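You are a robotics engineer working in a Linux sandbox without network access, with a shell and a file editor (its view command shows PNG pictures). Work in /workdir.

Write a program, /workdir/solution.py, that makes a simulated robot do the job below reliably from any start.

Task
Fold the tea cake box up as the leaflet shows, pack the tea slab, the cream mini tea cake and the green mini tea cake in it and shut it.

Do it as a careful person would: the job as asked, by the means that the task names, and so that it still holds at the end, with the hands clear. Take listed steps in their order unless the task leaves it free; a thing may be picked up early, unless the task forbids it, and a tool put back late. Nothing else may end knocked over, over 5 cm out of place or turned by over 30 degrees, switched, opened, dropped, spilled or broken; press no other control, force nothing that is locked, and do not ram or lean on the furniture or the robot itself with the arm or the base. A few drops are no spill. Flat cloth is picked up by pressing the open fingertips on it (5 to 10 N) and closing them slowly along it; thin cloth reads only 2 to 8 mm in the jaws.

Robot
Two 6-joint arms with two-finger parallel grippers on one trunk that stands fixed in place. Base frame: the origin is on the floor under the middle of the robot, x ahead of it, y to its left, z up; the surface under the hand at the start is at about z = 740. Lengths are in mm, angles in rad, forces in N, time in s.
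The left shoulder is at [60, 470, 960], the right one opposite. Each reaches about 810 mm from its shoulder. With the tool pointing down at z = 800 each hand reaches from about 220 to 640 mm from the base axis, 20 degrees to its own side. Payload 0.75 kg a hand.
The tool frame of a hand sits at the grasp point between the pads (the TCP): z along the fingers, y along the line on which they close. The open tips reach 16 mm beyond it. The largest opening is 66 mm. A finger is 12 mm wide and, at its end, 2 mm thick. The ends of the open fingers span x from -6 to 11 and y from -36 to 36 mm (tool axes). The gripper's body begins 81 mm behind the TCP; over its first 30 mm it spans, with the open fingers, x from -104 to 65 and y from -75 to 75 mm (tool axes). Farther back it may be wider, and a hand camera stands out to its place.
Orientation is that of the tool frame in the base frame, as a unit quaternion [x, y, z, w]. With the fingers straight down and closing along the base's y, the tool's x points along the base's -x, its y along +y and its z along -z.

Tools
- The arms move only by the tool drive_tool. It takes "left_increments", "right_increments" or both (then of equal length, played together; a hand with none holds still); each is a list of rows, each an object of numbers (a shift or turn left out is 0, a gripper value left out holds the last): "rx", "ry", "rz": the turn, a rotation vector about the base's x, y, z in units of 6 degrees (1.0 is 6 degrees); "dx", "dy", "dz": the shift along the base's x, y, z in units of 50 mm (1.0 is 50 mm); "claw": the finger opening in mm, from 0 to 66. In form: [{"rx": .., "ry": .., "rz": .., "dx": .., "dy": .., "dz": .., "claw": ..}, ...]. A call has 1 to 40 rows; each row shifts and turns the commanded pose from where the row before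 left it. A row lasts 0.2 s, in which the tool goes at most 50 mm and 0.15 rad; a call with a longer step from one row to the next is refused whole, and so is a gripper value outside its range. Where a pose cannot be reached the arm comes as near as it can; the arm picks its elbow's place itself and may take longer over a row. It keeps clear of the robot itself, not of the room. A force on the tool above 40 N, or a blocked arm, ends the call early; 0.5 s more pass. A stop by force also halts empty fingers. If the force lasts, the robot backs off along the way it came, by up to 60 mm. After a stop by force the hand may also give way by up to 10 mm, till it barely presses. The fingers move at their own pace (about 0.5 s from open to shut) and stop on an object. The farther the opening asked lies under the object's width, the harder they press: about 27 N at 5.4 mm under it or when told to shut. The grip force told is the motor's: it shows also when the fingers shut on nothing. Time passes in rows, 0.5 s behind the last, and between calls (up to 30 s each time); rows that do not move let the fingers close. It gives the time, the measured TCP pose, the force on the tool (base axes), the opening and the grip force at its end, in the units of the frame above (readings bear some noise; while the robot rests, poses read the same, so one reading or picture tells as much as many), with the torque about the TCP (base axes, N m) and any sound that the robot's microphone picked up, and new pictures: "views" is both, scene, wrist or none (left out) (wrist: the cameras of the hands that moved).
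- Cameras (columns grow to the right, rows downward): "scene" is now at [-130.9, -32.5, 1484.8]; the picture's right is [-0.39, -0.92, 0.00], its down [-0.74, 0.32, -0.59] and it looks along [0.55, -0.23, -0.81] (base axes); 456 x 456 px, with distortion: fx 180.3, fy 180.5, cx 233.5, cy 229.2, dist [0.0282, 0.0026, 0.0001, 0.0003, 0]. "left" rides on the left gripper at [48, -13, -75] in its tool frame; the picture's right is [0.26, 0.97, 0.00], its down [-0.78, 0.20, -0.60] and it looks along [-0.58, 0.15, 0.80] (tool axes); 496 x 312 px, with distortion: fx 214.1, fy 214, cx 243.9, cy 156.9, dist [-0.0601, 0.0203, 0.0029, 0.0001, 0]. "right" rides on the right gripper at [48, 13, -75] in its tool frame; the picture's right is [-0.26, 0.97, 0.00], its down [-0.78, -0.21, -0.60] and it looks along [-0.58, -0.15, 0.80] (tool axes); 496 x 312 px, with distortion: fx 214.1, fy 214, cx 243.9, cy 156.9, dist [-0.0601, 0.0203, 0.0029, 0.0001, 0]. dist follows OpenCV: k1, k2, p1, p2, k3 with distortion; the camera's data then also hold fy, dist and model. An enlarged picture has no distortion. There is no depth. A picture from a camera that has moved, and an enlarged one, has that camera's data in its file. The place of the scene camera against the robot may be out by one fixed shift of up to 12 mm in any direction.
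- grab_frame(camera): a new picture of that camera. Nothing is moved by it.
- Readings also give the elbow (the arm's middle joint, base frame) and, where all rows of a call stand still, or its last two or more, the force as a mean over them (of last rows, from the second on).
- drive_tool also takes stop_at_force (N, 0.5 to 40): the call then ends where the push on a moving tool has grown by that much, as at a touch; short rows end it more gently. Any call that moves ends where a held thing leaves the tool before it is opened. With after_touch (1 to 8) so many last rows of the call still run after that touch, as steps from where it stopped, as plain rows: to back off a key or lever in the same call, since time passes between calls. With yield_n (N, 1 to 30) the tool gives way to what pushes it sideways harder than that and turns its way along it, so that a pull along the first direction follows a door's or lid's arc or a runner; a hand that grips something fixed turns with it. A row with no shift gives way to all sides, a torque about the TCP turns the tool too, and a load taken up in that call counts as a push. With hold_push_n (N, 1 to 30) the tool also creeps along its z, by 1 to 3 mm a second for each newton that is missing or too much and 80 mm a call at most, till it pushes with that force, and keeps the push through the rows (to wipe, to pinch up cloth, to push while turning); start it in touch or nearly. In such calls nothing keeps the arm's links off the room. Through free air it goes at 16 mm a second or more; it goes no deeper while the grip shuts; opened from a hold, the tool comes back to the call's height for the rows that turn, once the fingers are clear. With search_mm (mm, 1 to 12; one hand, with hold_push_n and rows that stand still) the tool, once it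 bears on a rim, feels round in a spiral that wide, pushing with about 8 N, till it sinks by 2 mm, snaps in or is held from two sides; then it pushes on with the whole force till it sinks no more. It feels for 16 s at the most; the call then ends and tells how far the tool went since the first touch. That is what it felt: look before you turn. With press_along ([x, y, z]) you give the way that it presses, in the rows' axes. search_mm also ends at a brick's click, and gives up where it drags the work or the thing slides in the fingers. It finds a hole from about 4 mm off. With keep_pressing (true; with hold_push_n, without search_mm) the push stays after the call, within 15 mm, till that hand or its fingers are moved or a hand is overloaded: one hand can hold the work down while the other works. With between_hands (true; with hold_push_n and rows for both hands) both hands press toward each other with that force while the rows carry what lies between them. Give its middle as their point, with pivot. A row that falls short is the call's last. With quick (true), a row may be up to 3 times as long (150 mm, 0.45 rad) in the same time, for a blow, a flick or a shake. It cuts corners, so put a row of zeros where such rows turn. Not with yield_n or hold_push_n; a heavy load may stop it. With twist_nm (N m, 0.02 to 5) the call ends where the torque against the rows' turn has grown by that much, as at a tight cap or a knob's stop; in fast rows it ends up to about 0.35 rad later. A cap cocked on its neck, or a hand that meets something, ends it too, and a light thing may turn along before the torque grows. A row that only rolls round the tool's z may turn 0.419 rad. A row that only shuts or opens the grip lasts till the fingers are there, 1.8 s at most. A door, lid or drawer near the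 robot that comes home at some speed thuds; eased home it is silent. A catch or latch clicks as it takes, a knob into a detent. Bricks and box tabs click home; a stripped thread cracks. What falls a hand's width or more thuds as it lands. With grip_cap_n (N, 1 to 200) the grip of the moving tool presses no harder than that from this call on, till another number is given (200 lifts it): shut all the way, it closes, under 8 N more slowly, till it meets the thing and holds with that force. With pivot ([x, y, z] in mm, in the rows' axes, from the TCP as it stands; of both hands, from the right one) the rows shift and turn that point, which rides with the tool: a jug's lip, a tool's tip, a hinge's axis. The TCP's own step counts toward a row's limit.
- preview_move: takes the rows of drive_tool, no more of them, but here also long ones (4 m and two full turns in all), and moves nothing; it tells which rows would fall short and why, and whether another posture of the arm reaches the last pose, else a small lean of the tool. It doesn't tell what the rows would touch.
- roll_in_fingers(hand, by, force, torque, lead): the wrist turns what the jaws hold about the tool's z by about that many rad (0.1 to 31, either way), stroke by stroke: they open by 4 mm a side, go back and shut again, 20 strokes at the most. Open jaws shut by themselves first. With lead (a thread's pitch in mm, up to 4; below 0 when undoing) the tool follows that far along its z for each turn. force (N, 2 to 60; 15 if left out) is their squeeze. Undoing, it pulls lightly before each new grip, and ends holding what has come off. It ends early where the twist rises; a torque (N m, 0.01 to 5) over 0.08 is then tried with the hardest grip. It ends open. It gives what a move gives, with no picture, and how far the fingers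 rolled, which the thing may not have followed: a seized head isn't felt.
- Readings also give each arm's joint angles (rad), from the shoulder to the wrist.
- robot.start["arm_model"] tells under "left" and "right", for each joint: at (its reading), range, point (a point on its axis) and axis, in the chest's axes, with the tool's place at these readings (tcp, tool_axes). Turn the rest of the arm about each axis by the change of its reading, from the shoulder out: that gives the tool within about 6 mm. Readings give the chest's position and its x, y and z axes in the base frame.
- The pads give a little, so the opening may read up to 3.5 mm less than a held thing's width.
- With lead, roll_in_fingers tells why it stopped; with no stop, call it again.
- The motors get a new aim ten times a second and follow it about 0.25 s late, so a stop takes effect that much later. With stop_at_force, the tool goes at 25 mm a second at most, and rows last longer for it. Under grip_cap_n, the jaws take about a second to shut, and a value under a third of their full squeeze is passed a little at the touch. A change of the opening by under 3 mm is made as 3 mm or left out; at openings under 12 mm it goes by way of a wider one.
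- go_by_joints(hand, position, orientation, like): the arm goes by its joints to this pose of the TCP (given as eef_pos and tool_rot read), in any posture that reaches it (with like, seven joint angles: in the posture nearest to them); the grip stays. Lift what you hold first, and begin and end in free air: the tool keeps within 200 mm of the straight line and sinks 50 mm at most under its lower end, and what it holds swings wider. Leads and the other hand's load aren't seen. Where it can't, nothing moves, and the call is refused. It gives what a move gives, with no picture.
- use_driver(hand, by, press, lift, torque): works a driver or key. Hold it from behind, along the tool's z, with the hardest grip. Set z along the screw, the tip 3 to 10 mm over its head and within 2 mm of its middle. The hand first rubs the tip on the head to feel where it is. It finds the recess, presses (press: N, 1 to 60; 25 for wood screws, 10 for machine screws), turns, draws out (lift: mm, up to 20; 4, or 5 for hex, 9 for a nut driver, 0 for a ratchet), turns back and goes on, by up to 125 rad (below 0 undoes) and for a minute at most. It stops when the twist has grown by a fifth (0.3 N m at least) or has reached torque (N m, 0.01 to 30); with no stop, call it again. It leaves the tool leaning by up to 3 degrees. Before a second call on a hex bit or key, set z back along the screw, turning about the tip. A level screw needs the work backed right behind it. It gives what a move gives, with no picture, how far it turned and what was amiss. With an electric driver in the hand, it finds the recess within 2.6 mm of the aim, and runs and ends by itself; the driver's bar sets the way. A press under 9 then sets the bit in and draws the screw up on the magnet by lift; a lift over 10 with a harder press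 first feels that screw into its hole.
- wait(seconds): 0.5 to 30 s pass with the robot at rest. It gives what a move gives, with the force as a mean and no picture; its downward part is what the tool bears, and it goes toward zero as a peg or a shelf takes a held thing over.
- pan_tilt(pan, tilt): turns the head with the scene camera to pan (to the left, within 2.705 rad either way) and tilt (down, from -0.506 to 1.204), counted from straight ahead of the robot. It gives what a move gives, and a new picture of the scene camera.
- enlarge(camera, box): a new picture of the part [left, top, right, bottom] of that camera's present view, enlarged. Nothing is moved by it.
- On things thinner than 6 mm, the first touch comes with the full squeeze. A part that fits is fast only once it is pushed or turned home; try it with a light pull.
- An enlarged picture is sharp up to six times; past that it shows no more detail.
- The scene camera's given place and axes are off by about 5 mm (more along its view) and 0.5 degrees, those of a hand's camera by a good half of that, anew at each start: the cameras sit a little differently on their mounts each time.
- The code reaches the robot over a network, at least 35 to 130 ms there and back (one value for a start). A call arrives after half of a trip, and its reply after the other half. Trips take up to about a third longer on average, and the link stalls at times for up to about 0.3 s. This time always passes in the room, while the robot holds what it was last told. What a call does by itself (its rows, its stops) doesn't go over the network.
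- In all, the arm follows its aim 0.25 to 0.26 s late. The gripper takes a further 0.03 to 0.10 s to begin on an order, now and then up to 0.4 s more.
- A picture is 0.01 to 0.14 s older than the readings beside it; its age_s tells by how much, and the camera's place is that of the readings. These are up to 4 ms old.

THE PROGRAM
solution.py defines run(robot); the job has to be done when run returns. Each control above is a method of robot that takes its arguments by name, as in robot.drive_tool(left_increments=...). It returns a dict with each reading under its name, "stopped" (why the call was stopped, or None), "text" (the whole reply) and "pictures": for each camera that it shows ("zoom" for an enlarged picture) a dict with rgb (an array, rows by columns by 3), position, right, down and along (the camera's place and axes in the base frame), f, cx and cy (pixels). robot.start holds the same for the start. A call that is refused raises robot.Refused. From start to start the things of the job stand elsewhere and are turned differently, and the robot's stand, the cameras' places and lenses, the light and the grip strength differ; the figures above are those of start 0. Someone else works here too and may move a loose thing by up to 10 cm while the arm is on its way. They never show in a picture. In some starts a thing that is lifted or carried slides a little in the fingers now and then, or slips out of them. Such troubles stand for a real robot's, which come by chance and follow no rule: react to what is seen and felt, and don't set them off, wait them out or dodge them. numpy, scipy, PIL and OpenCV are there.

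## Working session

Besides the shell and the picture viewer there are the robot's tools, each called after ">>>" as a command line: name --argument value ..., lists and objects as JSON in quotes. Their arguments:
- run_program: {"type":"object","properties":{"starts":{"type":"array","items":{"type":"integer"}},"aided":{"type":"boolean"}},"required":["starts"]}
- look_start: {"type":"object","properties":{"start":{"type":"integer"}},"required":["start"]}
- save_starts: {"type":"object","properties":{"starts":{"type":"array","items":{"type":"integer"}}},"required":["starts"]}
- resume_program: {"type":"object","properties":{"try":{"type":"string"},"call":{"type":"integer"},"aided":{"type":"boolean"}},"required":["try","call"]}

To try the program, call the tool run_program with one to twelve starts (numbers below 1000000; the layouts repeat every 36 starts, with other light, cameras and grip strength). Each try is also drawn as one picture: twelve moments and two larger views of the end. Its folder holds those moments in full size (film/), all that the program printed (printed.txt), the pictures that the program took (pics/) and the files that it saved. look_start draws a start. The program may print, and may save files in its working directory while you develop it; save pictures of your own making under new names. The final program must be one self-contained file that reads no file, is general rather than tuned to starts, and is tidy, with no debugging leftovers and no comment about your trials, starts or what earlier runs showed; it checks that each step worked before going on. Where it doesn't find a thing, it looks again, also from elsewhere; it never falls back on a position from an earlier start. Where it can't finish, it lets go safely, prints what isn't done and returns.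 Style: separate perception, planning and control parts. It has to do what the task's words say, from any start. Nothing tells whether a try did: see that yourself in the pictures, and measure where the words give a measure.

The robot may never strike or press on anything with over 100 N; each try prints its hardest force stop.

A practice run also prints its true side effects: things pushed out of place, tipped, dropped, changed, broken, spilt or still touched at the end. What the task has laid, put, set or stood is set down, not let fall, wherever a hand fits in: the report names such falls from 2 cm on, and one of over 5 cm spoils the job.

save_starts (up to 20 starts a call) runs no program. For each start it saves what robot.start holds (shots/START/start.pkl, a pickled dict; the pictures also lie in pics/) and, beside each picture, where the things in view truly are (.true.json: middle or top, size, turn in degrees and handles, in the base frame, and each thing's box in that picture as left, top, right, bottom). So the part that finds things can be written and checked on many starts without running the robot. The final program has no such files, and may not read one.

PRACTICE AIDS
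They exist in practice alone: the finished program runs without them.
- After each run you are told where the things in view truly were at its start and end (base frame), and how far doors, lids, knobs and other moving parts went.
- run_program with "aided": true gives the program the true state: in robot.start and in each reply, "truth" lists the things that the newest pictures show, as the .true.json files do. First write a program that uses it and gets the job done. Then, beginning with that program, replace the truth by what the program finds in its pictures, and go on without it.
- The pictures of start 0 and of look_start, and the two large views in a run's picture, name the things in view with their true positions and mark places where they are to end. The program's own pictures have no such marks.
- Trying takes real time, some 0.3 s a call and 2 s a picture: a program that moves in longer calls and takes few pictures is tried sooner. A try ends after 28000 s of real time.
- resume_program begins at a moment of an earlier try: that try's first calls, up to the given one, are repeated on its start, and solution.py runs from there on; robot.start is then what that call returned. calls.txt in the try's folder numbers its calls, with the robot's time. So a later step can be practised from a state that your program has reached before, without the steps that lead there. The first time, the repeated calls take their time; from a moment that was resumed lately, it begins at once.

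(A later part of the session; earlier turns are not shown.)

```bash
cd /workdir && cat src/b_perception.py
```

```text
# ---------------------------------------------------------------------------------------------------------------------
# Perception
# ---------------------------------------------------------------------------------------------------------------------

class Camera:
    """Where a picture was taken from, and through what lens."""

    def __init__(self, picture):
        self.size = vec(*picture['rgb'].shape[1::-1])
        self.position = vec(*picture['position'])
        self.axes = Rotation.from_matrix(np.transpose([picture[key] for key in ('right', 'down', 'along')])).as_matrix()
        self.focal = vec(picture['f'], picture.get('fy') or picture['f'])
        self.middle = vec(picture['cx'], picture['cy'])
        self.dist = np.zeros(5) if picture.get('dist') is None else vec(*picture['dist'])

    def carried(self, old, new):
        """The camera after the frame that it rides on has gone from the pose `old` to `new`."""
        other, rot = copy.copy(self), new[1] @ old[1].T
        other.position, other.axes = new[0] + rot @ (self.position - old[0]), rot @ self.axes
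        return other

    def nudged(self, errors, pivot):
        return self.carried((pivot, np.eye(3)), (pivot + errors[:3], from_rotvec(errors[3:])))

    def project(self, points):
        local = (points - self.position) @ self.axes
        x, y = np.moveaxis(local[..., :2] / np.maximum(local[..., 2:], 5), -1, 0)
        k1, k2, p1, p2, k3 = self.dist
        r2 = np.minimum(x * x + y * y, 3)
        scale = 1 + r2 * (k1 + r2 * (k2 + r2 * k3))
        bent = np.stack([x * scale + 2 * p1 * x * y + p2 * (r2 + 2 * x * x),
                         y * scale + 2 * p2 * x * y + p1 * (r2 + 2 * y * y)], -1)
        return np.clip(bent * self.focal + self.middle, -1e4, 1e4)

    def rays(self, pixels):
        bent = (pixels - self.middle) / self.focal
        flat = cv2.undistortPoints(bent.reshape(-1, 1, 2), np.eye(3), self.dist).reshape(bent.shape)
        return unit(np.concatenate([flat, np.ones_like(flat[..., :1])], -1)) @ self.axes.T


def sample(image, pixels, outside=0.0):
    return map_coordinates(image, [pixels[..., 1], pixels[..., 0]], order=1, cval=outside)


def square(size):
    return np.ones((size, size), np.uint8)


class Picture:
    """A picture taken apart into hues that shadows leave alone, the dashed cut edges of the card,
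    and the places that the black robot hides."""

    def __init__(self, picture):
        self.camera = Camera(picture)
        red, green, blue = cv2.split(cv2.GaussianBlur(np.float32(picture['rgb']), (0, 0), 0.6))
        self.light = red + green + blue
        self.warm = (red - blue) / (red + blue + 40)
        self.green = (2 * green - red - blue) / (2 * green + red + blue + 80)
        shade = np.log(self.light + 90)
        self.dashes = cv2.GaussianBlur(abs(shade - cv2.medianBlur(shade, 5)), (0, 0), 1.2)
        black = (self.light < 0.42 * np.percentile(self.light, 90)) & (self.warm < 0.16)
        self.hidden = np.float32(cv2.dilate(cv2.morphologyEx(np.uint8(black), cv2.MORPH_OPEN, square(7)), square(7)))

    def shows(self, pixels):
        return sample(self.hidden, pixels, 1.0) < 0.5

    def drop(self, field, pixels, normals):
        return sample(field, pixels - normals) - sample(field, pixels + normals)


class BoxOutline:
    """The edges of the box that a camera can make out: its silhouette, and cut edges that face the camera."""

    def __init__(self, camera, box, panel=None):
        chosen = np.ones_like(EDGE_CUT) if panel is None else EDGE_PANELS == NAMES.index(panel)
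        panels, points, ways = EDGE_PANELS[chosen], EDGE_POINTS[chosen], EDGE_WAYS[chosen]
        outward = np.cross(ways, Z)
        places = box.placed(panels, points)
        pixels = camera.project(places)
        along, out, up = (camera.project(box.placed(panels, points + way)) - pixels
                          for way in (ways, outward, Z * CARD / 2))
        normals = unit(along)[:, ::-1] * (1, -1)
        normals *= np.sign((out * normals).sum(1))[:, None]
        bulge = (up * normals).sum(1)
        brink = pixels + abs(bulge)[:, None] * normals
        inside, free, beyond = np.isinf(box.depth(camera.position, camera.rays(brink + vec(-1.5, 2, 4.5)[:, None, None] * normals)))
        views = places - camera.position
        nearest = box.depth(camera.position, unit(views))
        facing = -(box.turned(panels, outward) * unit(views)).sum(1)
        silhouette = free & beyond & ~inside & (nearest > np.linalg.norm(views, axis=1) - 30)
        rim = (EDGE_CUT[chosen] & ~free & (facing > 0.5) & (abs(bulge) > 0.7) & (places[:, 2] > TABLE + 8)
               & (nearest > np.linalg.norm(views, axis=1) - 4))
        keep = (silhouette | rim) & (np.linalg.norm(along, axis=1) > 0.2)
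        points = points + (silhouette * np.sign(bulge))[:, None] * Z * CARD / 2
        self.panels, self.points, self.normals, self.rim = panels[keep], points[keep], normals[keep], rim[keep]

    def pixels(self, camera, box):
        return camera.project(box.placed(self.panels, self.points))

    def strength(self, picture, probes):
        """How much the picture looks like this edge at each probe; 1 is a clear edge."""
        drop = picture.drop(picture.warm, probes, self.normals[:, None]) / 0.14
        return np.where(self.rim[:, None], sample(picture.dashes, probes) / 0.12, np.maximum(drop, -0.6 * drop))


class TeaOutline:
    """The silhouette of a piece of tea."""

    def __init__(self, tea, camera, pose):
        flat = camera.project(tea.placed(pose, tea.corners))
        hull = cv2.convexHull(np.float32(flat), returnPoints=False).ravel()
        self.points, ways = dotted(tea.corners[hull], 4)
        along = camera.project(tea.placed(pose, self.points + ways)) - self.pixels(camera, pose)
        self.normals = unit(along)[:, ::-1] * (1, -1)

    def pixels(self, camera, pose):
        return camera.project(Tea.placed(pose, self.points))

    def strength(self, picture, probes):
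        drops = [picture.drop(hue, probes, 1.5 * self.normals[:, None]) for hue in (picture.warm, picture.green)]
        return np.hypot(*drops) / 0.08


class Fit:
    """Draws a model's outline onto the edges in a picture, starting from a Gaussian guess at the model's values.

    `scene(values)` gives a camera and a thing, and `outline(camera, thing)` the edges that should show.
    """

    def __init__(self, picture, scene, outline, mean, covariance, reaches, free=None, start=None):
        root, count = np.linalg.cholesky(covariance), len(mean)
        nudges = np.diag(np.sqrt(np.diag(covariance)) / 100)
        away = np.zeros(count) if start is None else start
        for reach in reaches:
            values = mean + root @ away
            edges = outline(*scene(values))
            pixels = edges.pixels(*scene(values))
            slopes = np.zeros((len(pixels), count))
            for k in range(count) if free is None else free:
                slopes[:, k] = ((edges.pixels(*scene(values + nudges[k])) - pixels) * edges.normals).sum(1) / nudges[k, k]
            slopes = slopes @ root
            offsets, found = self.search(picture, edges, pixels, reach)
            change = np.zeros(count)
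            for _ in range(5):
                misses = offsets - slopes @ change
                weights = found / (1 + (misses / max(reach / 4, 0.7)) ** 2) / max(reach / 2, 1.5) ** 2
                sureness = slopes.T @ (slopes * weights[:, None]) + np.eye(count)
                change = np.linalg.solve(sureness, slopes.T @ (offsets * weights) - away)
            away = away + change
        self.values, self.covariance = mean + root @ away, root @ np.linalg.inv(sureness) @ root.T
        self.hits = (found & (abs(misses) < 1.5)).sum()
        self.share = self.hits / max(picture.shows(pixels).sum(), 1)
        self.merit = self.hits * (1 + self.share) - away @ away / 2

    @staticmethod
    def search(picture, edges, pixels, reach):
        """How far along its normal the best edge lies from each point, and whether there is one."""
        steps = np.arange(-reach, reach + 0.1, 0.5)
        probes = pixels[:, None] + steps[:, None] * edges.normals[:, None]
        strengths = edges.strength(picture, probes) * picture.shows(probes)
        best = (np.minimum(strengths, 1) * (1 - 0.4 * abs(steps) / reach) + 0.3 * strengths).argmax(1)
        near = np.clip(best[:, None] + np.arange(-2, 3), 0, len(steps) - 1)
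        weights = np.maximum(np.take_along_axis(strengths, near, 1), 1e-3) ** 4
        return (steps[near] * weights).sum(1) / weights.sum(1), weights[:, 2] > 0.35 ** 4


class Belief:
    """What the pictures have shown so far: one Gaussian over the errors of the arms and cameras and the box's state."""

    ARM = [0.012] * 3 + [0.04] * 3 + [4] * 3 + [0.01] * 3 + [3] * 3 + [0.006] * 3
    SPREADS = {'left': ARM, 'right': ARM, 'scene': [9] * 3 + [0.01] * 3, 'shake': [0.4] * 3 + [0.002] * 3,
               'pose': [10, 10, 4], **{name: [0.01] for name in NAMES}}

    def __init__(self):
        owners = np.array([name for name, spreads in self.SPREADS.items() for _ in spreads])
        self.places = {name: np.flatnonzero(owners == name) for name in self.SPREADS}
        self.values = np.zeros(len(owners))
        self.covariance = np.diag(np.concatenate(list(self.SPREADS.values())) ** 2.0)

    def __getitem__(self, name):
        return self.values[self.places[name]]

    def guess(self, name, values, spreads=None):
        """Replace what is known of one part by a fresh guess."""
        places = self.places[name]
        self.values[places] = values
        self.covariance[places] = self.covariance[:, places] = 0
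        self.covariance[places, places] = np.square(self.SPREADS[name] if spreads is None else spreads)

    def loosen(self, name, spreads):
        self.covariance[self.places[name], self.places[name]] += np.square(spreads)

    def box(self, values=None):
        values = self.values if values is None else values
        return Box(values[self.places['pose']], values[-len(NAMES):])

    def camera(self, shot, values=None):
        """The true place of the camera that took a shot."""
        values = self.values if values is None else values
        camera, errors = shot.picture.camera, values[self.places[shot.source]]
        if shot.source == 'scene':
            camera = camera.nudged(errors, camera.position)
        else:
            told, true = shot.arm.forward(shot.q), shot.arm.forward(shot.q, errors)
            camera = camera.carried(told, true)
            camera = camera.nudged(np.r_[true[1] @ errors[12:15], true[1] @ errors[15:]], camera.position)
        aimed_at = camera.position + camera.axes[:, 2] * (camera.position[2] - TABLE)
        return camera.nudged(values[self.places['shake']], aimed_at)

    def fit(self, shot, reaches, tries=1):
        """The best of some fits of the box's outline to a shot."""
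        self.guess('shake', 0)
        loose = [name for name in NAMES if self.covariance[self.places[name], self.places[name]] > 0.01]
        free = np.concatenate([self.places[name] for name in (shot.source, 'shake', 'pose', *loose)])
        chance, fits = np.random.default_rng(0), []
        while len(fits) < tries and sum(fit.share > 0.85 for fit in fits) < 2:
            fits.append(Fit(shot.picture, lambda values: (self.camera(shot, values), self.box(values)), BoxOutline,
                            self.values, self.covariance, reaches, free,
                            chance.normal(size=len(self.values)) * 0.7 * bool(fits)))
        return max(fits, key=lambda fit: fit.merit)

    def adopt(self, fit):
        self.values, self.covariance = fit.values.copy(), (fit.covariance + fit.covariance.T) / 2
        self.guess('shake', 0)

    def scan(self, shot, panel, angles):
        """Take up the angle at which a panel's own edges match a shot best."""
        camera, values, merits = self.camera(shot), self.values.copy(), []
        for angle in angles:
            values[self.places[panel]] = angle
            box = self.box(values)
            edges = BoxOutline(camera, box, panel)
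            pixels = edges.pixels(camera, box)
            probes = pixels[:, None] + np.arange(-1.5, 1.6)[:, None] * edges.normals[:, None]
            merits.append((np.clip(edges.strength(shot.picture, probes).max(1), 0, 1) - 0.4) @ shot.picture.shows(pixels))
        self.guess(panel, angles[np.argmax(merits)], 4)


class Shot:
    """A picture, with the camera that took it and, for a hand's camera, the joint angles of its arm."""

    def __init__(self, picture, source, arm=None, q=None):
        self.picture, self.source, self.arm, self.q = Picture(picture), source, arm, q


class TopView:
    """A shot laid out on a level plane, as a map of square cells."""

    CELL = 4
    GRID = np.stack(np.meshgrid(np.arange(120, 780, CELL), np.arange(-620, 560, CELL), indexing='ij'), -1)

    def __init__(self, shot, camera, height):
        self.camera, self.points = camera, np.dstack([self.GRID, np.full(self.GRID.shape[:2], TABLE + height)])
        pixels = camera.project(self.points)
        self.shown = shot.picture.shows(pixels)
        warm, green = sample(shot.picture.warm, pixels), sample(shot.picture.green, pixels)
        middle = self.shown & (abs(self.GRID[..., 0] - 420) < 110)
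        bare = middle & (warm <= np.percentile(warm[middle], 40))
        self.warm, self.green = warm - np.median(warm[bare]), green - np.median(green[bare])

    def looks_like(self, name):
        if name == 'tea slab':
            return self.green < -0.07
        if name == 'green cake':
            return self.green > 0.06
        low, high = (0.035, 0.17) if name == 'cream cake' else (0.12, 0.36)
        return (self.warm > low) & (self.warm < high) & (abs(self.green) < 0.07)

    def match(self, name, shape, yaws):
        """Where a shape, centred in its array, best covers what has the hue of `name`: the pose and a mark up to 1."""
        evidence = np.float32(2 * self.looks_like(name) - 1) * self.shown
        shape, best = np.float32(shape), []
        stencil = 2 * shape - cv2.dilate(shape, square(7))
        for yaw in yaws:
            spin = cv2.getRotationMatrix2D((len(shape) // 2,) * 2, float(yaw), 1)
            marks = cv2.filter2D(evidence, -1, cv2.warpAffine(stencil, spin, stencil.shape), borderType=cv2.BORDER_CONSTANT)
            marks = (marks + stencil.clip(max=0).sum()) / shape.sum()
            best.append((marks.max(), *self.GRID[np.unravel_index(marks.argmax(), marks.shape)], yaw))
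        mark, *pose = max(best)
        return vec(*pose), mark

    def patch(self, radius):
        """A square of cells about the origin."""
        steps = np.arange(-radius, radius + 1) * self.CELL
        return np.stack(np.meshgrid(steps, steps, 0, indexing='ij'), -1)[:, :, 0]

    def find_box(self, box):
        rays = unit(box.centre + self.patch(78) @ box.rot.T - self.camera.position)
        return self.match('card', np.isfinite(box.depth(self.camera.position, rays)), range(-180, 180, 4))

    def find_tea(self, tea):
        x, y, _ = np.moveaxis(self.patch(18), -1, 0)
        shape = np.hypot(x, y) < 29 if tea.round else (abs(x) < 51) & (abs(y) < 25)
        return self.match(tea.name, shape, [0] if tea.round else range(-90, 90, 6))

    def not_table(self, box, teas):
        """The cells that are neither bare table nor covered by the things of the job."""
        known = np.isfinite(box.depth(self.camera.position, unit(self.points - self.camera.position)))
        for tea in teas:
            known |= np.linalg.norm(self.GRID - tea.pose[:2], axis=-1) < (40 if tea.round else 62)
        known = cv2.dilate(np.uint8(known), square(5))
        odd = (cv2.GaussianBlur(self.warm, (0, 0), 1) > 0.03) | (~self.shown & (self.GRID[..., 0] < 320))
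        return self.GRID[cv2.morphologyEx(np.uint8(odd & (known == 0)), cv2.MORPH_OPEN, square(4)) > 0]


class Eyes:
    """Takes the pictures and keeps the belief and the poses of the tea up to date."""

    GAZES = ((0.0, 0.95), (0.25, 1.1), (-0.25, 0.85))

    def __init__(self, robot, belief):
        self.robot, self.belief = robot, belief
        self.gaze(0)

    def gaze(self, number):
        pan, tilt = self.GAZES[number]
        self.head = Camera(self.robot.pan_tilt(pan=pan, tilt=tilt)['pictures']['scene'])

    def scene(self, point, radius):
        """An enlarged shot of what lies within `radius` of a point."""
        half = self.head.focal[0] * radius / ((point - self.head.position) @ self.head.axes[:, 2])
        middle = np.clip(self.head.project(point), half + 1, self.head.size - half - 1)
        corners = [int(value) for value in (*middle - half, *middle + half)]
        return Shot(self.robot.enlarge(camera='scene', box=corners)['pictures']['zoom'], 'scene')

    def wrist(self, hand):
        reading = self.robot.grab_frame(camera=hand.name)
        hand.note(reading)
        return Shot(reading['pictures'][hand.name], hand.name, hand.arm, hand.read_q)

    def survey(self, height=0.0):
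        shot = self.scene(vec(380, -30, TABLE), 620)
        return TopView(shot, self.belief.camera(shot), height)

    def search(self, name, find):
        """Look over the whole table until `find` succeeds, if need be with the head turned elsewhere."""
        for number in range(len(self.GAZES)):
            if number:
                self.gaze(number)
            found = find()
            if number:
                self.gaze(0)
            if found:
                return
        raise Trouble(f'the {name} is not to be seen')

    def find_box(self, panels=()):
        def find():
            self.belief.guess('pose', self.survey().find_box(self.belief.box())[0])
            return self.track_box(panels, tries=4)
        self.search('box', find)

    def track_box(self, panels=(), tries=1):
        """Fit the box near where it is believed to be, and measure the folds of `panels` afresh."""
        belief = copy.deepcopy(self.belief)
        belief.loosen('pose', (4, 4, 1.5))
        shut = belief['back wall'] > 60
        shot = self.scene(belief.box().at(0, 0 if shut else -50, 20), 150 if shut else 265)
        fit = belief.fit(shot, (14, 8, 5, 3, 2), tries)
        if panels:
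            belief.values = fit.values
            for panel in panels:
                belief.scan(shot, panel, np.arange(-60 if 'ear' in panel else -9, 125, 3))
            fit = belief.fit(shot, (5, 3, 2))
        if fit.share < 0.6 or fit.hits < 60:
            return False
        self.belief.adopt(fit)
        return True

    def sight_box(self, hand, tries=1):
        """Learn from a hand's own camera where that hand truly is against the box."""
        fit = self.belief.fit(self.wrist(hand), (20, 14, 8, 5, 3, 2) if tries > 1 else (8, 5, 3, 2), tries)
        if fit.share < 0.65 or fit.hits < 40:
            return False
        self.belief.adopt(fit)
        return True

    def find_tea(self, *teas):
        missing = list(teas)

        def find():
            view = self.survey(14)
            for tea in list(missing):
                pose, mark = view.find_tea(tea)
                tea.pose = vec(*pose, TABLE)
                if mark > 0.2 and self.track_tea(tea, self.scene(vec(*pose[:2], TABLE), 130)):
                    missing.remove(tea)
            return not missing
        self.search(' or the '.join(tea.name for tea in teas), find)

    def track_tea(self, tea, shot, spreads=(5, 5, 5, 1)):
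        """Fit a piece of tea near where it is believed to be."""
        camera, chance = self.belief.camera(shot), np.random.default_rng(0)
        fit = max((Fit(shot.picture, lambda pose: (camera, pose), lambda *scene: TeaOutline(tea, *scene), tea.pose,
                       np.diag(np.square(spreads)), (16, 10, 6, 3, 2), start=chance.normal(size=4) * bool(k))
                   for k in range(6)), key=lambda fit: fit.merit)
        if fit.share < 0.6 or fit.hits < 12:
            return False
        tea.pose = fit.values
        return True
```

```bash
cd /workdir && cat src/d_control.py
```

```text
# ---------------------------------------------------------------------------------------------------------------------
# Control
# ---------------------------------------------------------------------------------------------------------------------

class Hand:
    """One arm. Turns true poses of a fingertip into drive rows, making up for soft, sticky joints.

    Moves are queued here and played by the driver. A force is what the tip pushes with: the joints
    are told to go that much beyond the pose.
    """

    JOINTS = [0, 1, 3, 4, 5, 6]
    SLACK = vec(4.9, 12.2, 8.9, 2.9, 3.0, 5.6) / 1000
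    STIFFNESS = vec(69, 230, 225, 70, 40, 10)

    def __init__(self, name, reading, belief):
        self.name, self.side, self.belief = name, SIDES[name], belief
        self.arm, self.tip = Arm(self.side), TIP
        self.restart(reading)

    def note(self, reading):
        rot = Rotation.from_quat(reading[self.name + '_tool_rot']).as_matrix()
        near = np.array(reading[self.name + '_joint angles'])[self.JOINTS]
        self.read_q = self.arm.inverse(vec(*reading[self.name + '_eef_pos']), rot, near)[0]
        self.opening = reading[self.name + '_opening']

    def restart(self, reading):
        """Take the measured pose as the commanded one, as the robot does after a stop."""
        self.note(reading)
        self.q, self.drag, self.force, self.path = self.read_q, np.zeros(6), NONE, []
        self.commanded = self.queued = self.read_q - self.arm.sag(self.read_q)

    def pose_at(self, q):
        position, rot = self.arm.forward(q, self.belief[self.name])
        return position + rot @ self.tip, rot

    def aim(self):
        return self.pose_at(self.q)

    def where(self):
        return self.pose_at(self.read_q)

    def lag(self):
        return self.aim()[0] - self.where()[0]

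    def room(self, point, rot):
        return self.arm.inverse(point - rot @ self.tip, rot, None, self.belief[self.name])[1]

    def solve(self, point, rot, near=None):
        q, room = self.arm.inverse(point - rot @ self.tip, rot, near, self.belief[self.name])
        if room < 0.02:
            raise Trouble(f'the {self.name} hand cannot reach {np.round(point)}')
        return q

    def step(self, q, force=None, claw=None):
        """Queue the row that takes the joints to `q`."""
        self.force = self.force if force is None else force
        self.drag = np.clip(self.drag + (q - self.q) / 0.002, -1, 1)
        self.q = q
        command = (q - self.arm.sag(q) + self.SLACK * self.drag
                   + self.arm.torques(q, self.force, self.aim()[0]) / self.STIFFNESS)
        self.path += self.bridge(self.queued, command, claw)
        self.queued = command

    def bridge(self, start, end, claw):
        """Joint commands from `start` to `end`, each within one row's limits."""
        (p0, r0), (p1, r1) = self.arm.forward(start), self.arm.forward(end)
        parts = int(max(np.linalg.norm(p1 - p0) / 45, np.linalg.norm(rotvec(r1 @ r0.T)) / 0.14)) + 1
        return [(start + (end - start) * (part + 1) / parts, claw) for part in range(parts)]

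    def rows(self, count):
        """The next `count` queued commands as increments."""
        rows, (p0, r0) = [], self.arm.forward(self.commanded)
        for command, claw in self.path[:count]:
            p1, r1 = self.arm.forward(command)
            values = np.r_[(p1 - p0) / 50, np.degrees(rotvec(r1 @ r0.T)) / 6]
            rows.append(dict(zip(('dx', 'dy', 'dz', 'rx', 'ry', 'rz'), map(float, values))))
            if claw is not None:
                rows[-1]['claw'] = float(np.clip(claw, 0, 66))
            p0, r0 = p1, r1
        return rows + [{'dx': 0.0}] * (count - len(rows))

    def played(self, count):
        if self.path:
            self.commanded, self.path = self.path[:count][-1][0], self.path[count:]

    def rejoin(self, count):
        """Go on from where a harmless stop after `count` rows has left the hand."""
        self.path = self.path[count:] or [(self.queued, None)]
        self.commanded = self.read_q - self.arm.sag(self.read_q)
        self.path[:1] = self.bridge(self.commanded, *self.path[0])

    def to(self, point, rot=None, force=None, claw=None):
        self.step(self.solve(point, self.aim()[1] if rot is None else rot, self.q), force, claw)

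    def line(self, point, rot=None, pace=15.0, force=None, claw=None, rows=1):
        """Queue a straight move at `pace` mm a row; the force changes evenly on the way."""
        (p0, r0), f0 = self.aim(), self.force
        f1 = f0 if force is None else force
        spin = NONE if rot is None else rotvec(rot @ r0.T)
        count = max(rows, int(max(np.linalg.norm(point - p0) / pace, np.linalg.norm(spin) / 0.09)) + 1)
        for t in np.arange(1, count + 1) / count:
            self.to(p0 + (point - p0) * t, from_rotvec(spin * t) @ r0, f0 + (f1 - f0) * t, claw)

    def shift(self, by, **how):
        self.line(self.aim()[0] + by, **how)

    def push(self, force, rows=3):
        self.shift(NONE, force=force, rows=rows)

    def jaws(self, opening, rows=4):
        self.shift(NONE, claw=opening, rows=rows)

    def swing(self, point, rot, claw=None):
        """Queue a move through free air along a straight line in joint space."""
        q0, q1 = self.q, self.solve(point, rot)
        poses = [self.arm.forward(q0 + (q1 - q0) * t) for t in np.linspace(0, 1, 11)]
        count = 2 + int(10 * max(max(np.linalg.norm(a[0] - b[0]) / 35, np.linalg.norm(rotvec(a[1] @ b[1].T)) / 0.125)
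                                 for a, b in zip(poses, poses[1:])))
        for t in np.arange(1, count + 1) / count:
            self.step(q0 + (q1 - q0) * t, NONE, claw)

    def trim(self):
        """Queue rows that take out what is left between the planned and the measured joints."""
        q, error = self.q, self.q - self.read_q
        self.q = q - error * (abs(error) > 0.002)
        self.step(q)
        self.step(q)


class Driver:
    """Plays the rows that the hands have queued."""

    def __init__(self, robot, belief):
        self.robot, self.clicks = robot, 0
        self.hands = [Hand(name, robot.start, belief) for name in SIDES]

    def go(self, **options):
        while any(hand.path for hand in self.hands):
            count = min(40, max(len(hand.path) for hand in self.hands))
            rows = {hand.name + '_increments': hand.rows(count) for hand in self.hands if hand.path}
            try:
                reading = self.robot.drive_tool(**rows, **options)
            except self.robot.Refused as refusal:
                self.forget()
                raise Trouble(f'a move was refused ({refusal})') from refusal
            self.clicks += str(reading.get('heard')).count('click')
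            stop = reading['stopped'] or ''.join(str(value) for key, value in reading.items() if 'reach' in key)
            for hand in self.hands:
                hand.note(reading)
                if 'held thing left' in stop:
                    hand.rejoin(int(re.search(r'row (\d+)', stop).group(1)) - 1)
                elif stop:
                    hand.restart(reading)
                else:
                    hand.played(count)
            if stop and 'held thing left' not in stop:
                raise Trouble(f'a move was cut short ({stop})')

    def forget(self):
        """Drop what is queued."""
        for hand in self.hands:
            if hand.path:
                hand.q, hand.queued, hand.force, hand.path = hand.read_q, hand.commanded, NONE, []

    def settle(self, hand):
        """Bring a hand to rest on its aim in free air."""
        self.go()
        hand.trim()
        self.go()

    def zero(self):
        """Find where the robot's commanded poses lie, by a small slow move there and back in free air."""
        errors = []
        for sign in (1, -1):
            for hand in self.hands:
                q = hand.q
                for t in (3, 6, 5, 4, 3, 2, 1, 0):
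                    hand.step(q + sign * t * vec(1, 1, -1, 1, 1, -1) * 0.006)
            self.go()
            errors.append([hand.read_q - hand.q for hand in self.hands])
        for hand, error in zip(self.hands, np.mean(errors, 0)):
            hand.commanded = hand.queued = hand.queued + error
```

```bash
cd /workdir && cat dev/ops.py
```

```text
class Ops:
    def __init__(s, robot, holder=None):
        s.d = Driver(robot); s.L, s.R = s.d.hands; s.g = Dbg(s.d); s.g.head()
        if RESUME:
            for H in s.d.hands:
                for k, v in RESUME[H.name].items(): setattr(H, k, np.array(v))
                H.commanded = H.sent
        else: s.d.zero()
    def W(s, *p): return s.g.c + s.g.Rb @ vec(*p)
    def park(s, H, up=70):
        H.shift(vec(0, 30 * H.kin.side, up), pace=25, force=(0, 0, 0)); H.swing(vec(380, 240 * H.kin.side, 930), attitude(90 * H.kin.side, -90 * H.kin.side, 10))
    def hold(s, H, x, y, lean=28, F=18, high=70, claw=66, rot=None):
        H.tip = vec(-2.5, 0, 16)
        H.swing(s.W(x, y, high), s.g.Rb @ (attitude(90 * H.kin.side, -90 * H.kin.side, lean) if rot is None else rot), claw=claw); H.line(s.W(x, y, 15))
        H.line(s.W(x, y, 3), pace=4); H.shift(0 * Z, force=-F * Z, rows=3); s.g.rep(H, 'hold')
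    def lift(s, H, up=25):
        H.shift(0 * X, force=(0, 0, 0), rows=2); H.shift(up * Z); s.park(H); s.g.rep(H, 'up')
    def drag(s, H, v):
        H.shift(0 * Z, force=-7 * Z, rows=2); H.shift(v, force=-7 * Z + 3 * unit(v), pace=5); H.shift(0 * Z, force=-7 * Z, rows=2); s.g.rep(H, 'drag')
    def crease(s, H, O, key, hinge, u, r, rot, tip, claw, T, F1, F2, depth=14, P=18, high=70, top=170, first=30, between=None):
        g, d = s.g, s.d
        H.tip = tip; rot = g.Rb @ rot; u = g.Rb @ u
        ray = lambda a: u * cosd(a) + Z * sind(a)
        h = s.W(*hinge, 0)
        H.swing(h + u * (r + 8) + high * Z, rot, claw=claw); H.line(h + u * (r + 8) + 12 * Z)
        H.line(h + u * (r + 8) - 3 * Z, pace=3); H.shift(0 * Z, force=-4 * Z, rows=2); g.rep(H, 'down')
        h[2] = H.where()[0][2]
        def press(F):
            H.line(h + u * (r + 8), force=-2 * Z)
            H.line(h + u * (r - 1), force=-3 * u - 1.5 * Z, rows=4)
            H.line(h + u * r, force=-F * u, rows=3); O.shift(0 * Z, force=-P * Z + .5 * F * u, rows=3); g.rep(H, f'in {F}')
            return h + u * ((H.where()[0] - h) @ u - r)
        def polar(h):
            v = H.where()[0] - h
            return np.hypot(v @ u, v[2]), np.degrees(np.arctan2(v[2], v @ u))
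        for attempt in range(3):
            F = F1 + 2 * attempt
            k = press(F)
            for a in [2, 5, 8, 11, 14, 17, 21, 25, *range(30, first + 1, 5)]: H.to(k + r * ray(a), force=-F * ray(.8 * a) + T * np.interp(a, [0, 10, 30], [0, .62, .95]) * ray(a + 90))
            g.rep(H, 'arc'); print('   polar', np.array(polar(k)))
            O.shift(0 * Z, force=-P * Z, rows=2)
            H.line(k + (r + 3) * ray(first - 8), force=(0, 0, 0), rows=2); H.line(k + (r + 10) * ray(first / 2), rows=2); H.line(h + (r + 8) * u, pace=3); g.rep(H, 'off')
            if g.ang.get(key, 9) + (key == 'inn') * g.ang['top'] > 3: break
        if between: between()
        h = press(F2)
        for A in ([2, 5, 9, 14, 20, 26, 33, 40], [48, 56, 64, 74, 84, 94], list(np.linspace(105, top, 6).round())):
            for a in A:
                rr = r - np.interp(a, [30, 70], [0, depth]); Fr = np.interp(a, [25, 60], [F2, 0]); Ft = T * np.interp(a, [0, 15, 30, 90], [0, .6, .9, .6])
                f = -Fr * ray(a) + Ft * ray(a + 90)
                H.to(h + rr * ray(a) + 4 * Z * np.clip((a - 90) / 90, 0, 1), force=f); O.shift(0 * Z, force=-P * Z - .5 * (f @ u) * u)
            g.rep(H, f'push{a}')
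        if top > 160: H.line(h - u * (r - depth) + 4 * Z, force=-15 * Z, rows=4); g.rep(H, 'flat')
        for a in range(top, 59, -15): H.to(h + (r - depth) * ray(a) + 4 * Z, force=(0, 0, 0))
        H.shift(12 * u + 60 * Z); g.rep(H, 'done')
    def ear(s, H, sx, sy, lean, r=47, nudge=False):
        g = s.g; Rb, c = g.Rb, g.c; H.tip = vec(2.5, 31.5 * sx * -sy, 16)
        rot = Rb @ attitude(90 * sy, -90 * sy, lean)
        assert (rot @ H.tip) @ Rb[:, 0] * sx > 0
        def at(a, up=0):
            z = np.interp(a, [45, 90], [17, 28])
            hinge = vec(sx * np.interp(a, [45, 90, 130], [98, 99, 95]), sy * 63, z + up)
            return c + Rb @ (hinge + r * vec(-sx * sind(a), sy * cosd(a), 0))
        H.swing(at(-80, 70), rot, claw=66); H.line(at(-80)); g.rep(H, 'ear in')
        for A in (range(-65, 51, 12), range(60, 91, 10), range(100, 141, 10), (150, 160)):
            for a in A: H.to(at(a), force=1.5 * Rb @ vec(-sx * cosd(a), -sy * sind(a), 0) * (a > 0))
            g.rep(H, f'ear{a}')
        for a in (145, 130, 115): H.to(at(a), force=(0, 0, 0))
        H.shift(45 * Z)
        if nudge:
            p = lambda x, z: c + Rb @ vec(sx * x, sy * 15, z)
            H.line(p(125, 72)); H.line(p(125, 32)); H.line(p(96, 32), pace=6, force=-sx * Rb[:, 0]); g.rep(H, 'nudged'); H.line(p(115, 36), force=(0, 0, 0)); H.shift(40 * Z)
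        g.rep(H, 'ear off')
    def ear2(s, H, sx, sy, lean, r=42):
        g = s.g; Rb, c = g.Rb, g.c; H.tip = vec(2.5, 0, 16)
        rot = Rb @ attitude(90 * sy, -90 * sy, lean)
        def go(a, outer, up=0, how=H.to, **k):
            inner = 96.5 - r * sind(a) + 1.4 * cosd(a); y = 63 + r * cosd(a) + np.interp(a, [110, 160], [6, 0])
            outer = min(outer, inner + 63)
            how(c + Rb @ vec(sx * (inner + outer) / 2, sy * y, 26 + up), rot, claw=min(66, outer - inner + 3), **k)
        go(55, 130, 50, H.swing); go(55, 130, how=H.line); g.rep(H, 'ear2 in')
        for A in ((65, 80, 95, 110), (120, 130, 140, 150, 160)):
            for a in A: go(a, np.interp(a, [90, 130, 160], [116, 108, 101]))
            g.rep(H, f'ear{a}')
        H.line(c + Rb @ vec(sx * 94, sy * (63 - r), 26), claw=0, rows=6); s.d.go(grip_cap_n=10); g.rep(H, f'pinch {H.opening}')
        for a in (160, 145, 130, 115, 100, 85, 75): go(a, 118)
        H.shift(45 * Z); g.rep(H, 'ear2 off')
    def jaws(s, H, outer, inner, force=None, rows=1):
        outer, inner = np.array(outer, float), np.array(inner, float); v = outer - inner
        H.tip = vec(2.5, 0, 16); claw = min(66, np.hypot(*v) + 3)
        H.line(s.W(0, *(outer + inner) / 2), s.g.Rb @ attitude(0, -90, np.degrees(np.arctan2(-v[1], v[0]))), force=force, claw=claw, rows=rows)
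    def double(s):
        d, L, R, g, W = s.d, s.L, s.R, s.g, s.W
        s.hold(R, 5, 82, rot=attitude(-90, 75, 34), claw=0, high=110)
        def between():
            R.shift(0 * X, force=(0, 0, 0), rows=2); R.shift(vec(0, -10, 20)); s.hold(R, 0, -12, high=25, claw=20)
        s.crease(L, R, 'inn', (0, 121), Y, 51, attitude(0, -90, 20), vec(2.5, 12.5, 16), 28, 6, 11, 5, first=40, between=between)
        L.tip = vec(2.5, 0, 16); att = lambda lean: g.Rb @ attitude(0, -90, lean)
        L.line(W(0, 123, 70), att(4), claw=45); L.line(W(0, 123, 32), att(0)); L.shift(0 * X, claw=0, rows=4); g.rep(L, 'grip')
        for phi in range(5, 46, 5): L.to(W(0, 66.5 + 57 * cosd(phi) - 2, 31.4 + 57 * sind(phi)), force=5 * Z)
        g.rep(L, 'lifted')
        L.line(W(0, 114, 54), force=(0, 0, 0)); L.shift(0 * X, claw=66, rows=3); g.rep(L, 'let go')
        R.shift(0 * X, force=(0, 0, 0), rows=2); R.shift(12 * Z); s.hold(R, 0, -50, high=15, claw=20)
    def roll(s):
        d, L, R, g, W = s.d, s.L, s.R, s.g, s.W
        at = lambda phi, r: vec(66.5 + r * cosd(phi) + 1.4 * sind(phi), 1.4 + r * sind(phi))
        reach = lambda lean: 63 * vec(-cosd(lean), sind(lean))
        for O, lean in ((vec(142, 40), 10), (vec(135, 6), 30), (at(8, 50), 30)): s.jaws(L, O, O + reach(lean))
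        for A in ((20, 30, 40, 50, 60, 70), (80, 89)):
            for phi in A:
                O = at(phi, np.interp(phi, [10, 50], [50, 44])); s.jaws(L, O, O + reach(np.interp(phi, [50, 90], [30, 48])), force=3 * (Z * cosd(phi) - g.Rb[:, 1] * sind(phi)))
            g.rep(L, f'raise{phi}')
    def tuck(s):
        d, L, R, g, W = s.d, s.L, s.R, s.g, s.W
        root = vec(64.5, 57); r = 42
        def pose(th, F):
            O = vec(68.5, np.interp(th, [55, 120, 180], [45, 30, 17])); I = root + np.interp(th, [55, 90], [46, r]) * vec(-sind(th), cosd(th)) + 1.4 * vec(cosd(th), sind(th))
            s.jaws(L, O, I, force=-F * Z, rows=2)
        def inner():
            p, rot = L.where(); p = g.Rb.T @ (p - rot[:, 1] * (L.opening / 2 - 1.5) * np.sign(rot[:, 1] @ g.Rb[:, 1]) - g.c); v = p[1:] - root
            return np.hypot(*v), np.degrees(np.arctan2(-v[0], v[1]))
        for th in (55, 70, 90): pose(th, (th > 80) * 4)
        g.rep(L, 'roll90'); F = 6
        for k in range(12):
            rr, th = inner(); print('   r, th', round(rr), round(th), 'open', L.opening, 'F', F)
            if th > 165: break
            pose(min(178, th + 12), F); g.rep(L, 'roll')
            if inner()[1] < th + 7: F = min(F + 4, 20)
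        L.shift(0 * X, claw=0, rows=4, force=-5 * Z); g.rep(L, 'pinch'); print(L.opening); g.zoom(W(0, 60, 20))
        L.shift(0 * X, claw=30, rows=3, force=0 * Z); g.rep(L, 'open'); L.shift(60 * Z); g.rep(L, 'up')
    def move(s, H, x, y, yaw, F=8):
        g = s.g; H.shift(0 * Z, force=-F * Z, rows=2); s.d.go(); g.take(s.d.reading)
        p, rot = H.aim(); T = turnd(Z, yaw - g.yaw); goal = vec(x, y, TABLE) + T @ (p - g.c)
        H.shift(0 * Z, force=-F * Z + 3 * unit(goal - p), rows=1); H.line(goal, T @ rot, pace=5); H.shift(0 * Z, force=-F * Z, rows=2); g.rep(H, 'moved')
        if hasattr(s, 'fake'): s.fake(x, y, yaw)
    def carry(s, x, y, yaw):
        g, L = s.g, s.L; L.tip = vec(2.5, 0, 16)
        L.swing(s.W(0, 63.5, 90), g.Rb @ attitude(0), claw=40); L.line(s.W(0, 63.5, 28)); L.shift(0 * X, claw=0, rows=7); s.d.go(grip_cap_n=12); g.rep(L, 'grip')
        p, rot = L.aim(); T = turnd(Z, yaw - g.yaw); goal = vec(x, y, TABLE) + T @ (p - g.c)
        L.line(goal, T @ rot, pace=10); L.shift(0 * X, rows=1); L.shift(0 * X, claw=40, rows=4); L.shift(60 * Z); g.rep(L, 'carried')
        if hasattr(s, 'fake'): s.fake(x, y, yaw)
    def things(s):
        return [t for t in s.d.reading.get('truth') or [] if t['name'] in ('tea slab', 'mini tea cake')]
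    def put(s, p, pick, at, rot, width, slide):
        d, R, g, W = s.d, s.R, s.g, s.W; R.tip = vec(2.5, 0, 6)
        p = vec(p[0], p[1], TABLE + 15)
        R.swing(p + 90 * Z, pick, claw=66); R.line(p + 25 * Z); d.settle(R); R.line(p, pace=8); g.rep(R, 'at')
        R.shift(0 * X, claw=0, rows=8); d.go(grip_cap_n=5); print('   grip', R.opening, d.reading['right_gripper_force'])
        R.shift(66 * Z); q = W(at[0], at[1] + slide, 15 + 2.8)
        R.swing(q + 66 * Z, g.Rb @ rot); d.settle(R); R.line(q + 3 * Z, pace=8); R.line(W(*at, 17.8 + 2), pace=3); R.shift(-3 * Z, rows=2); g.rep(R, 'set')
        R.shift(0 * X, claw=width + 7, rows=4); R.shift(70 * Z, pace=8); g.rep(R, 'left'); print([(g.Rb.T @ (vec(*t['centre']) - g.c), t['yaw']) for t in s.things()])
    def shut(s):
        d, L, R, g, W = s.d, s.L, s.R, s.g, s.W
        B = vec(-66.5, 1.4); ray = lambda b: vec(-cosd(b), sind(b)); P = lambda v: W(0, *v); Rb = g.Rb
        L.tip = vec(-2.5, 0, 16); L.swing(W(0, 75, 100), Rb @ attitude(90, -90, 45), claw=20); L.line(W(0, 66.5, 62)); L.line(W(0, 66.5, 53), pace=3)
        L.shift(0 * X, force=Rb @ vec(0, -6, -16), rows=3); g.rep(L, 'hold')
        R.tip = vec(2.5, 0, 16); att = lambda lean: Rb @ attitude(0, 90, lean)
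        flap = lambda b, lean: B + 173.5 * ray(b) + 17 * ray(90 - lean)
        R.swing(P(flap(0, 34) + 70 * ray(56)), att(34), claw=34); R.line(P(flap(0, 34))); R.shift(0 * X, claw=0, rows=7); d.go(grip_cap_n=15); g.rep(R, 'flap')
        for b in range(3, 76, 3): lean = 34 - 29 * b / 75; R.to(P(flap(b, lean)), att(lean))
        g.rep(R, 'raised')
        for b in range(70, 34, -5): R.to(P(flap(b, 0)), att(5))
        R.shift(0 * X, claw=50, rows=4); R.shift(45 * Z); g.rep(R, 'let go')
        under = lambda b, r, off: B + r * ray(b) + off * ray(b - 90)
        R.line(P(vec(-270, 170)), att(30), claw=0); R.line(P(vec(-245, 85)), att(55)); R.line(P(under(36, 160, 16)))
        for A in (range(36, 61, 4), range(64, 91, 4)):
            for b in A: R.to(P(under(b, 160, np.interp(b, [36, 60], [10, 2]))), att(np.interp(b, [60, 90], [55, 48])))
            g.rep(R, f'bw{b}')
        H = vec(-66.5, 51.9)
        def lid(lam, r, F=0): R.to(P(H + r * ray(90 + lam) + 2 * ray(lam)), att(np.interp(lam, [0, 60], [48, 28])), force=F * Rb @ vec(0, *ray(lam + 180)))
        for A in (range(0, 31, 3), range(33, 60, 3)):
            for lam in A: lid(lam, np.interp(lam, [0, 58], [110, 48]), 2 + lam / 30)
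            g.rep(R, f'lid{lam}')
        g.zoom(W(0, 0, 50))
        C = lambda lam: H + 123 * ray(90 + lam)
        L.shift(0 * X, force=0 * X, rows=2); L.tip = vec(5, 0, 16); L.line(W(0, 105, 75)); L.line(P(C(58) + vec(55, 15)))
        for a in range(95, 184, 11): L.to(P(C(58) + 29 * ray(90 + a) + 2 * ray(a)), force=Rb @ vec(0, -4, 0) * max(0, a - 120) / 60)
        g.rep(L, 'flap in')
        for lam in range(60, 77, 2): lid(lam, 48, 7); L.to(P(C(lam) + vec(-1, -27)))
        g.rep(L, 'down'); g.zoom(W(0, 0, 50))
        L.shift(Rb @ vec(0, 20, 8), force=0 * X, pace=5); g.rep(L, 'off')
        for lam in range(78, 91, 3): lid(lam, 48, 12)
        g.rep(R, 'shut')
        L.line(W(0, 80, 100)); L.line(W(0, 45, 90)); L.line(W(0, 45, 54), pace=5); L.shift(0 * X, force=-10 * Z, rows=3); g.rep(L, 'press')
        R.shift(0 * X, force=0 * X, rows=2); R.shift(40 * Z); s.park(R); g.rep(R, 'away')
        s.lift(L, 40)
```

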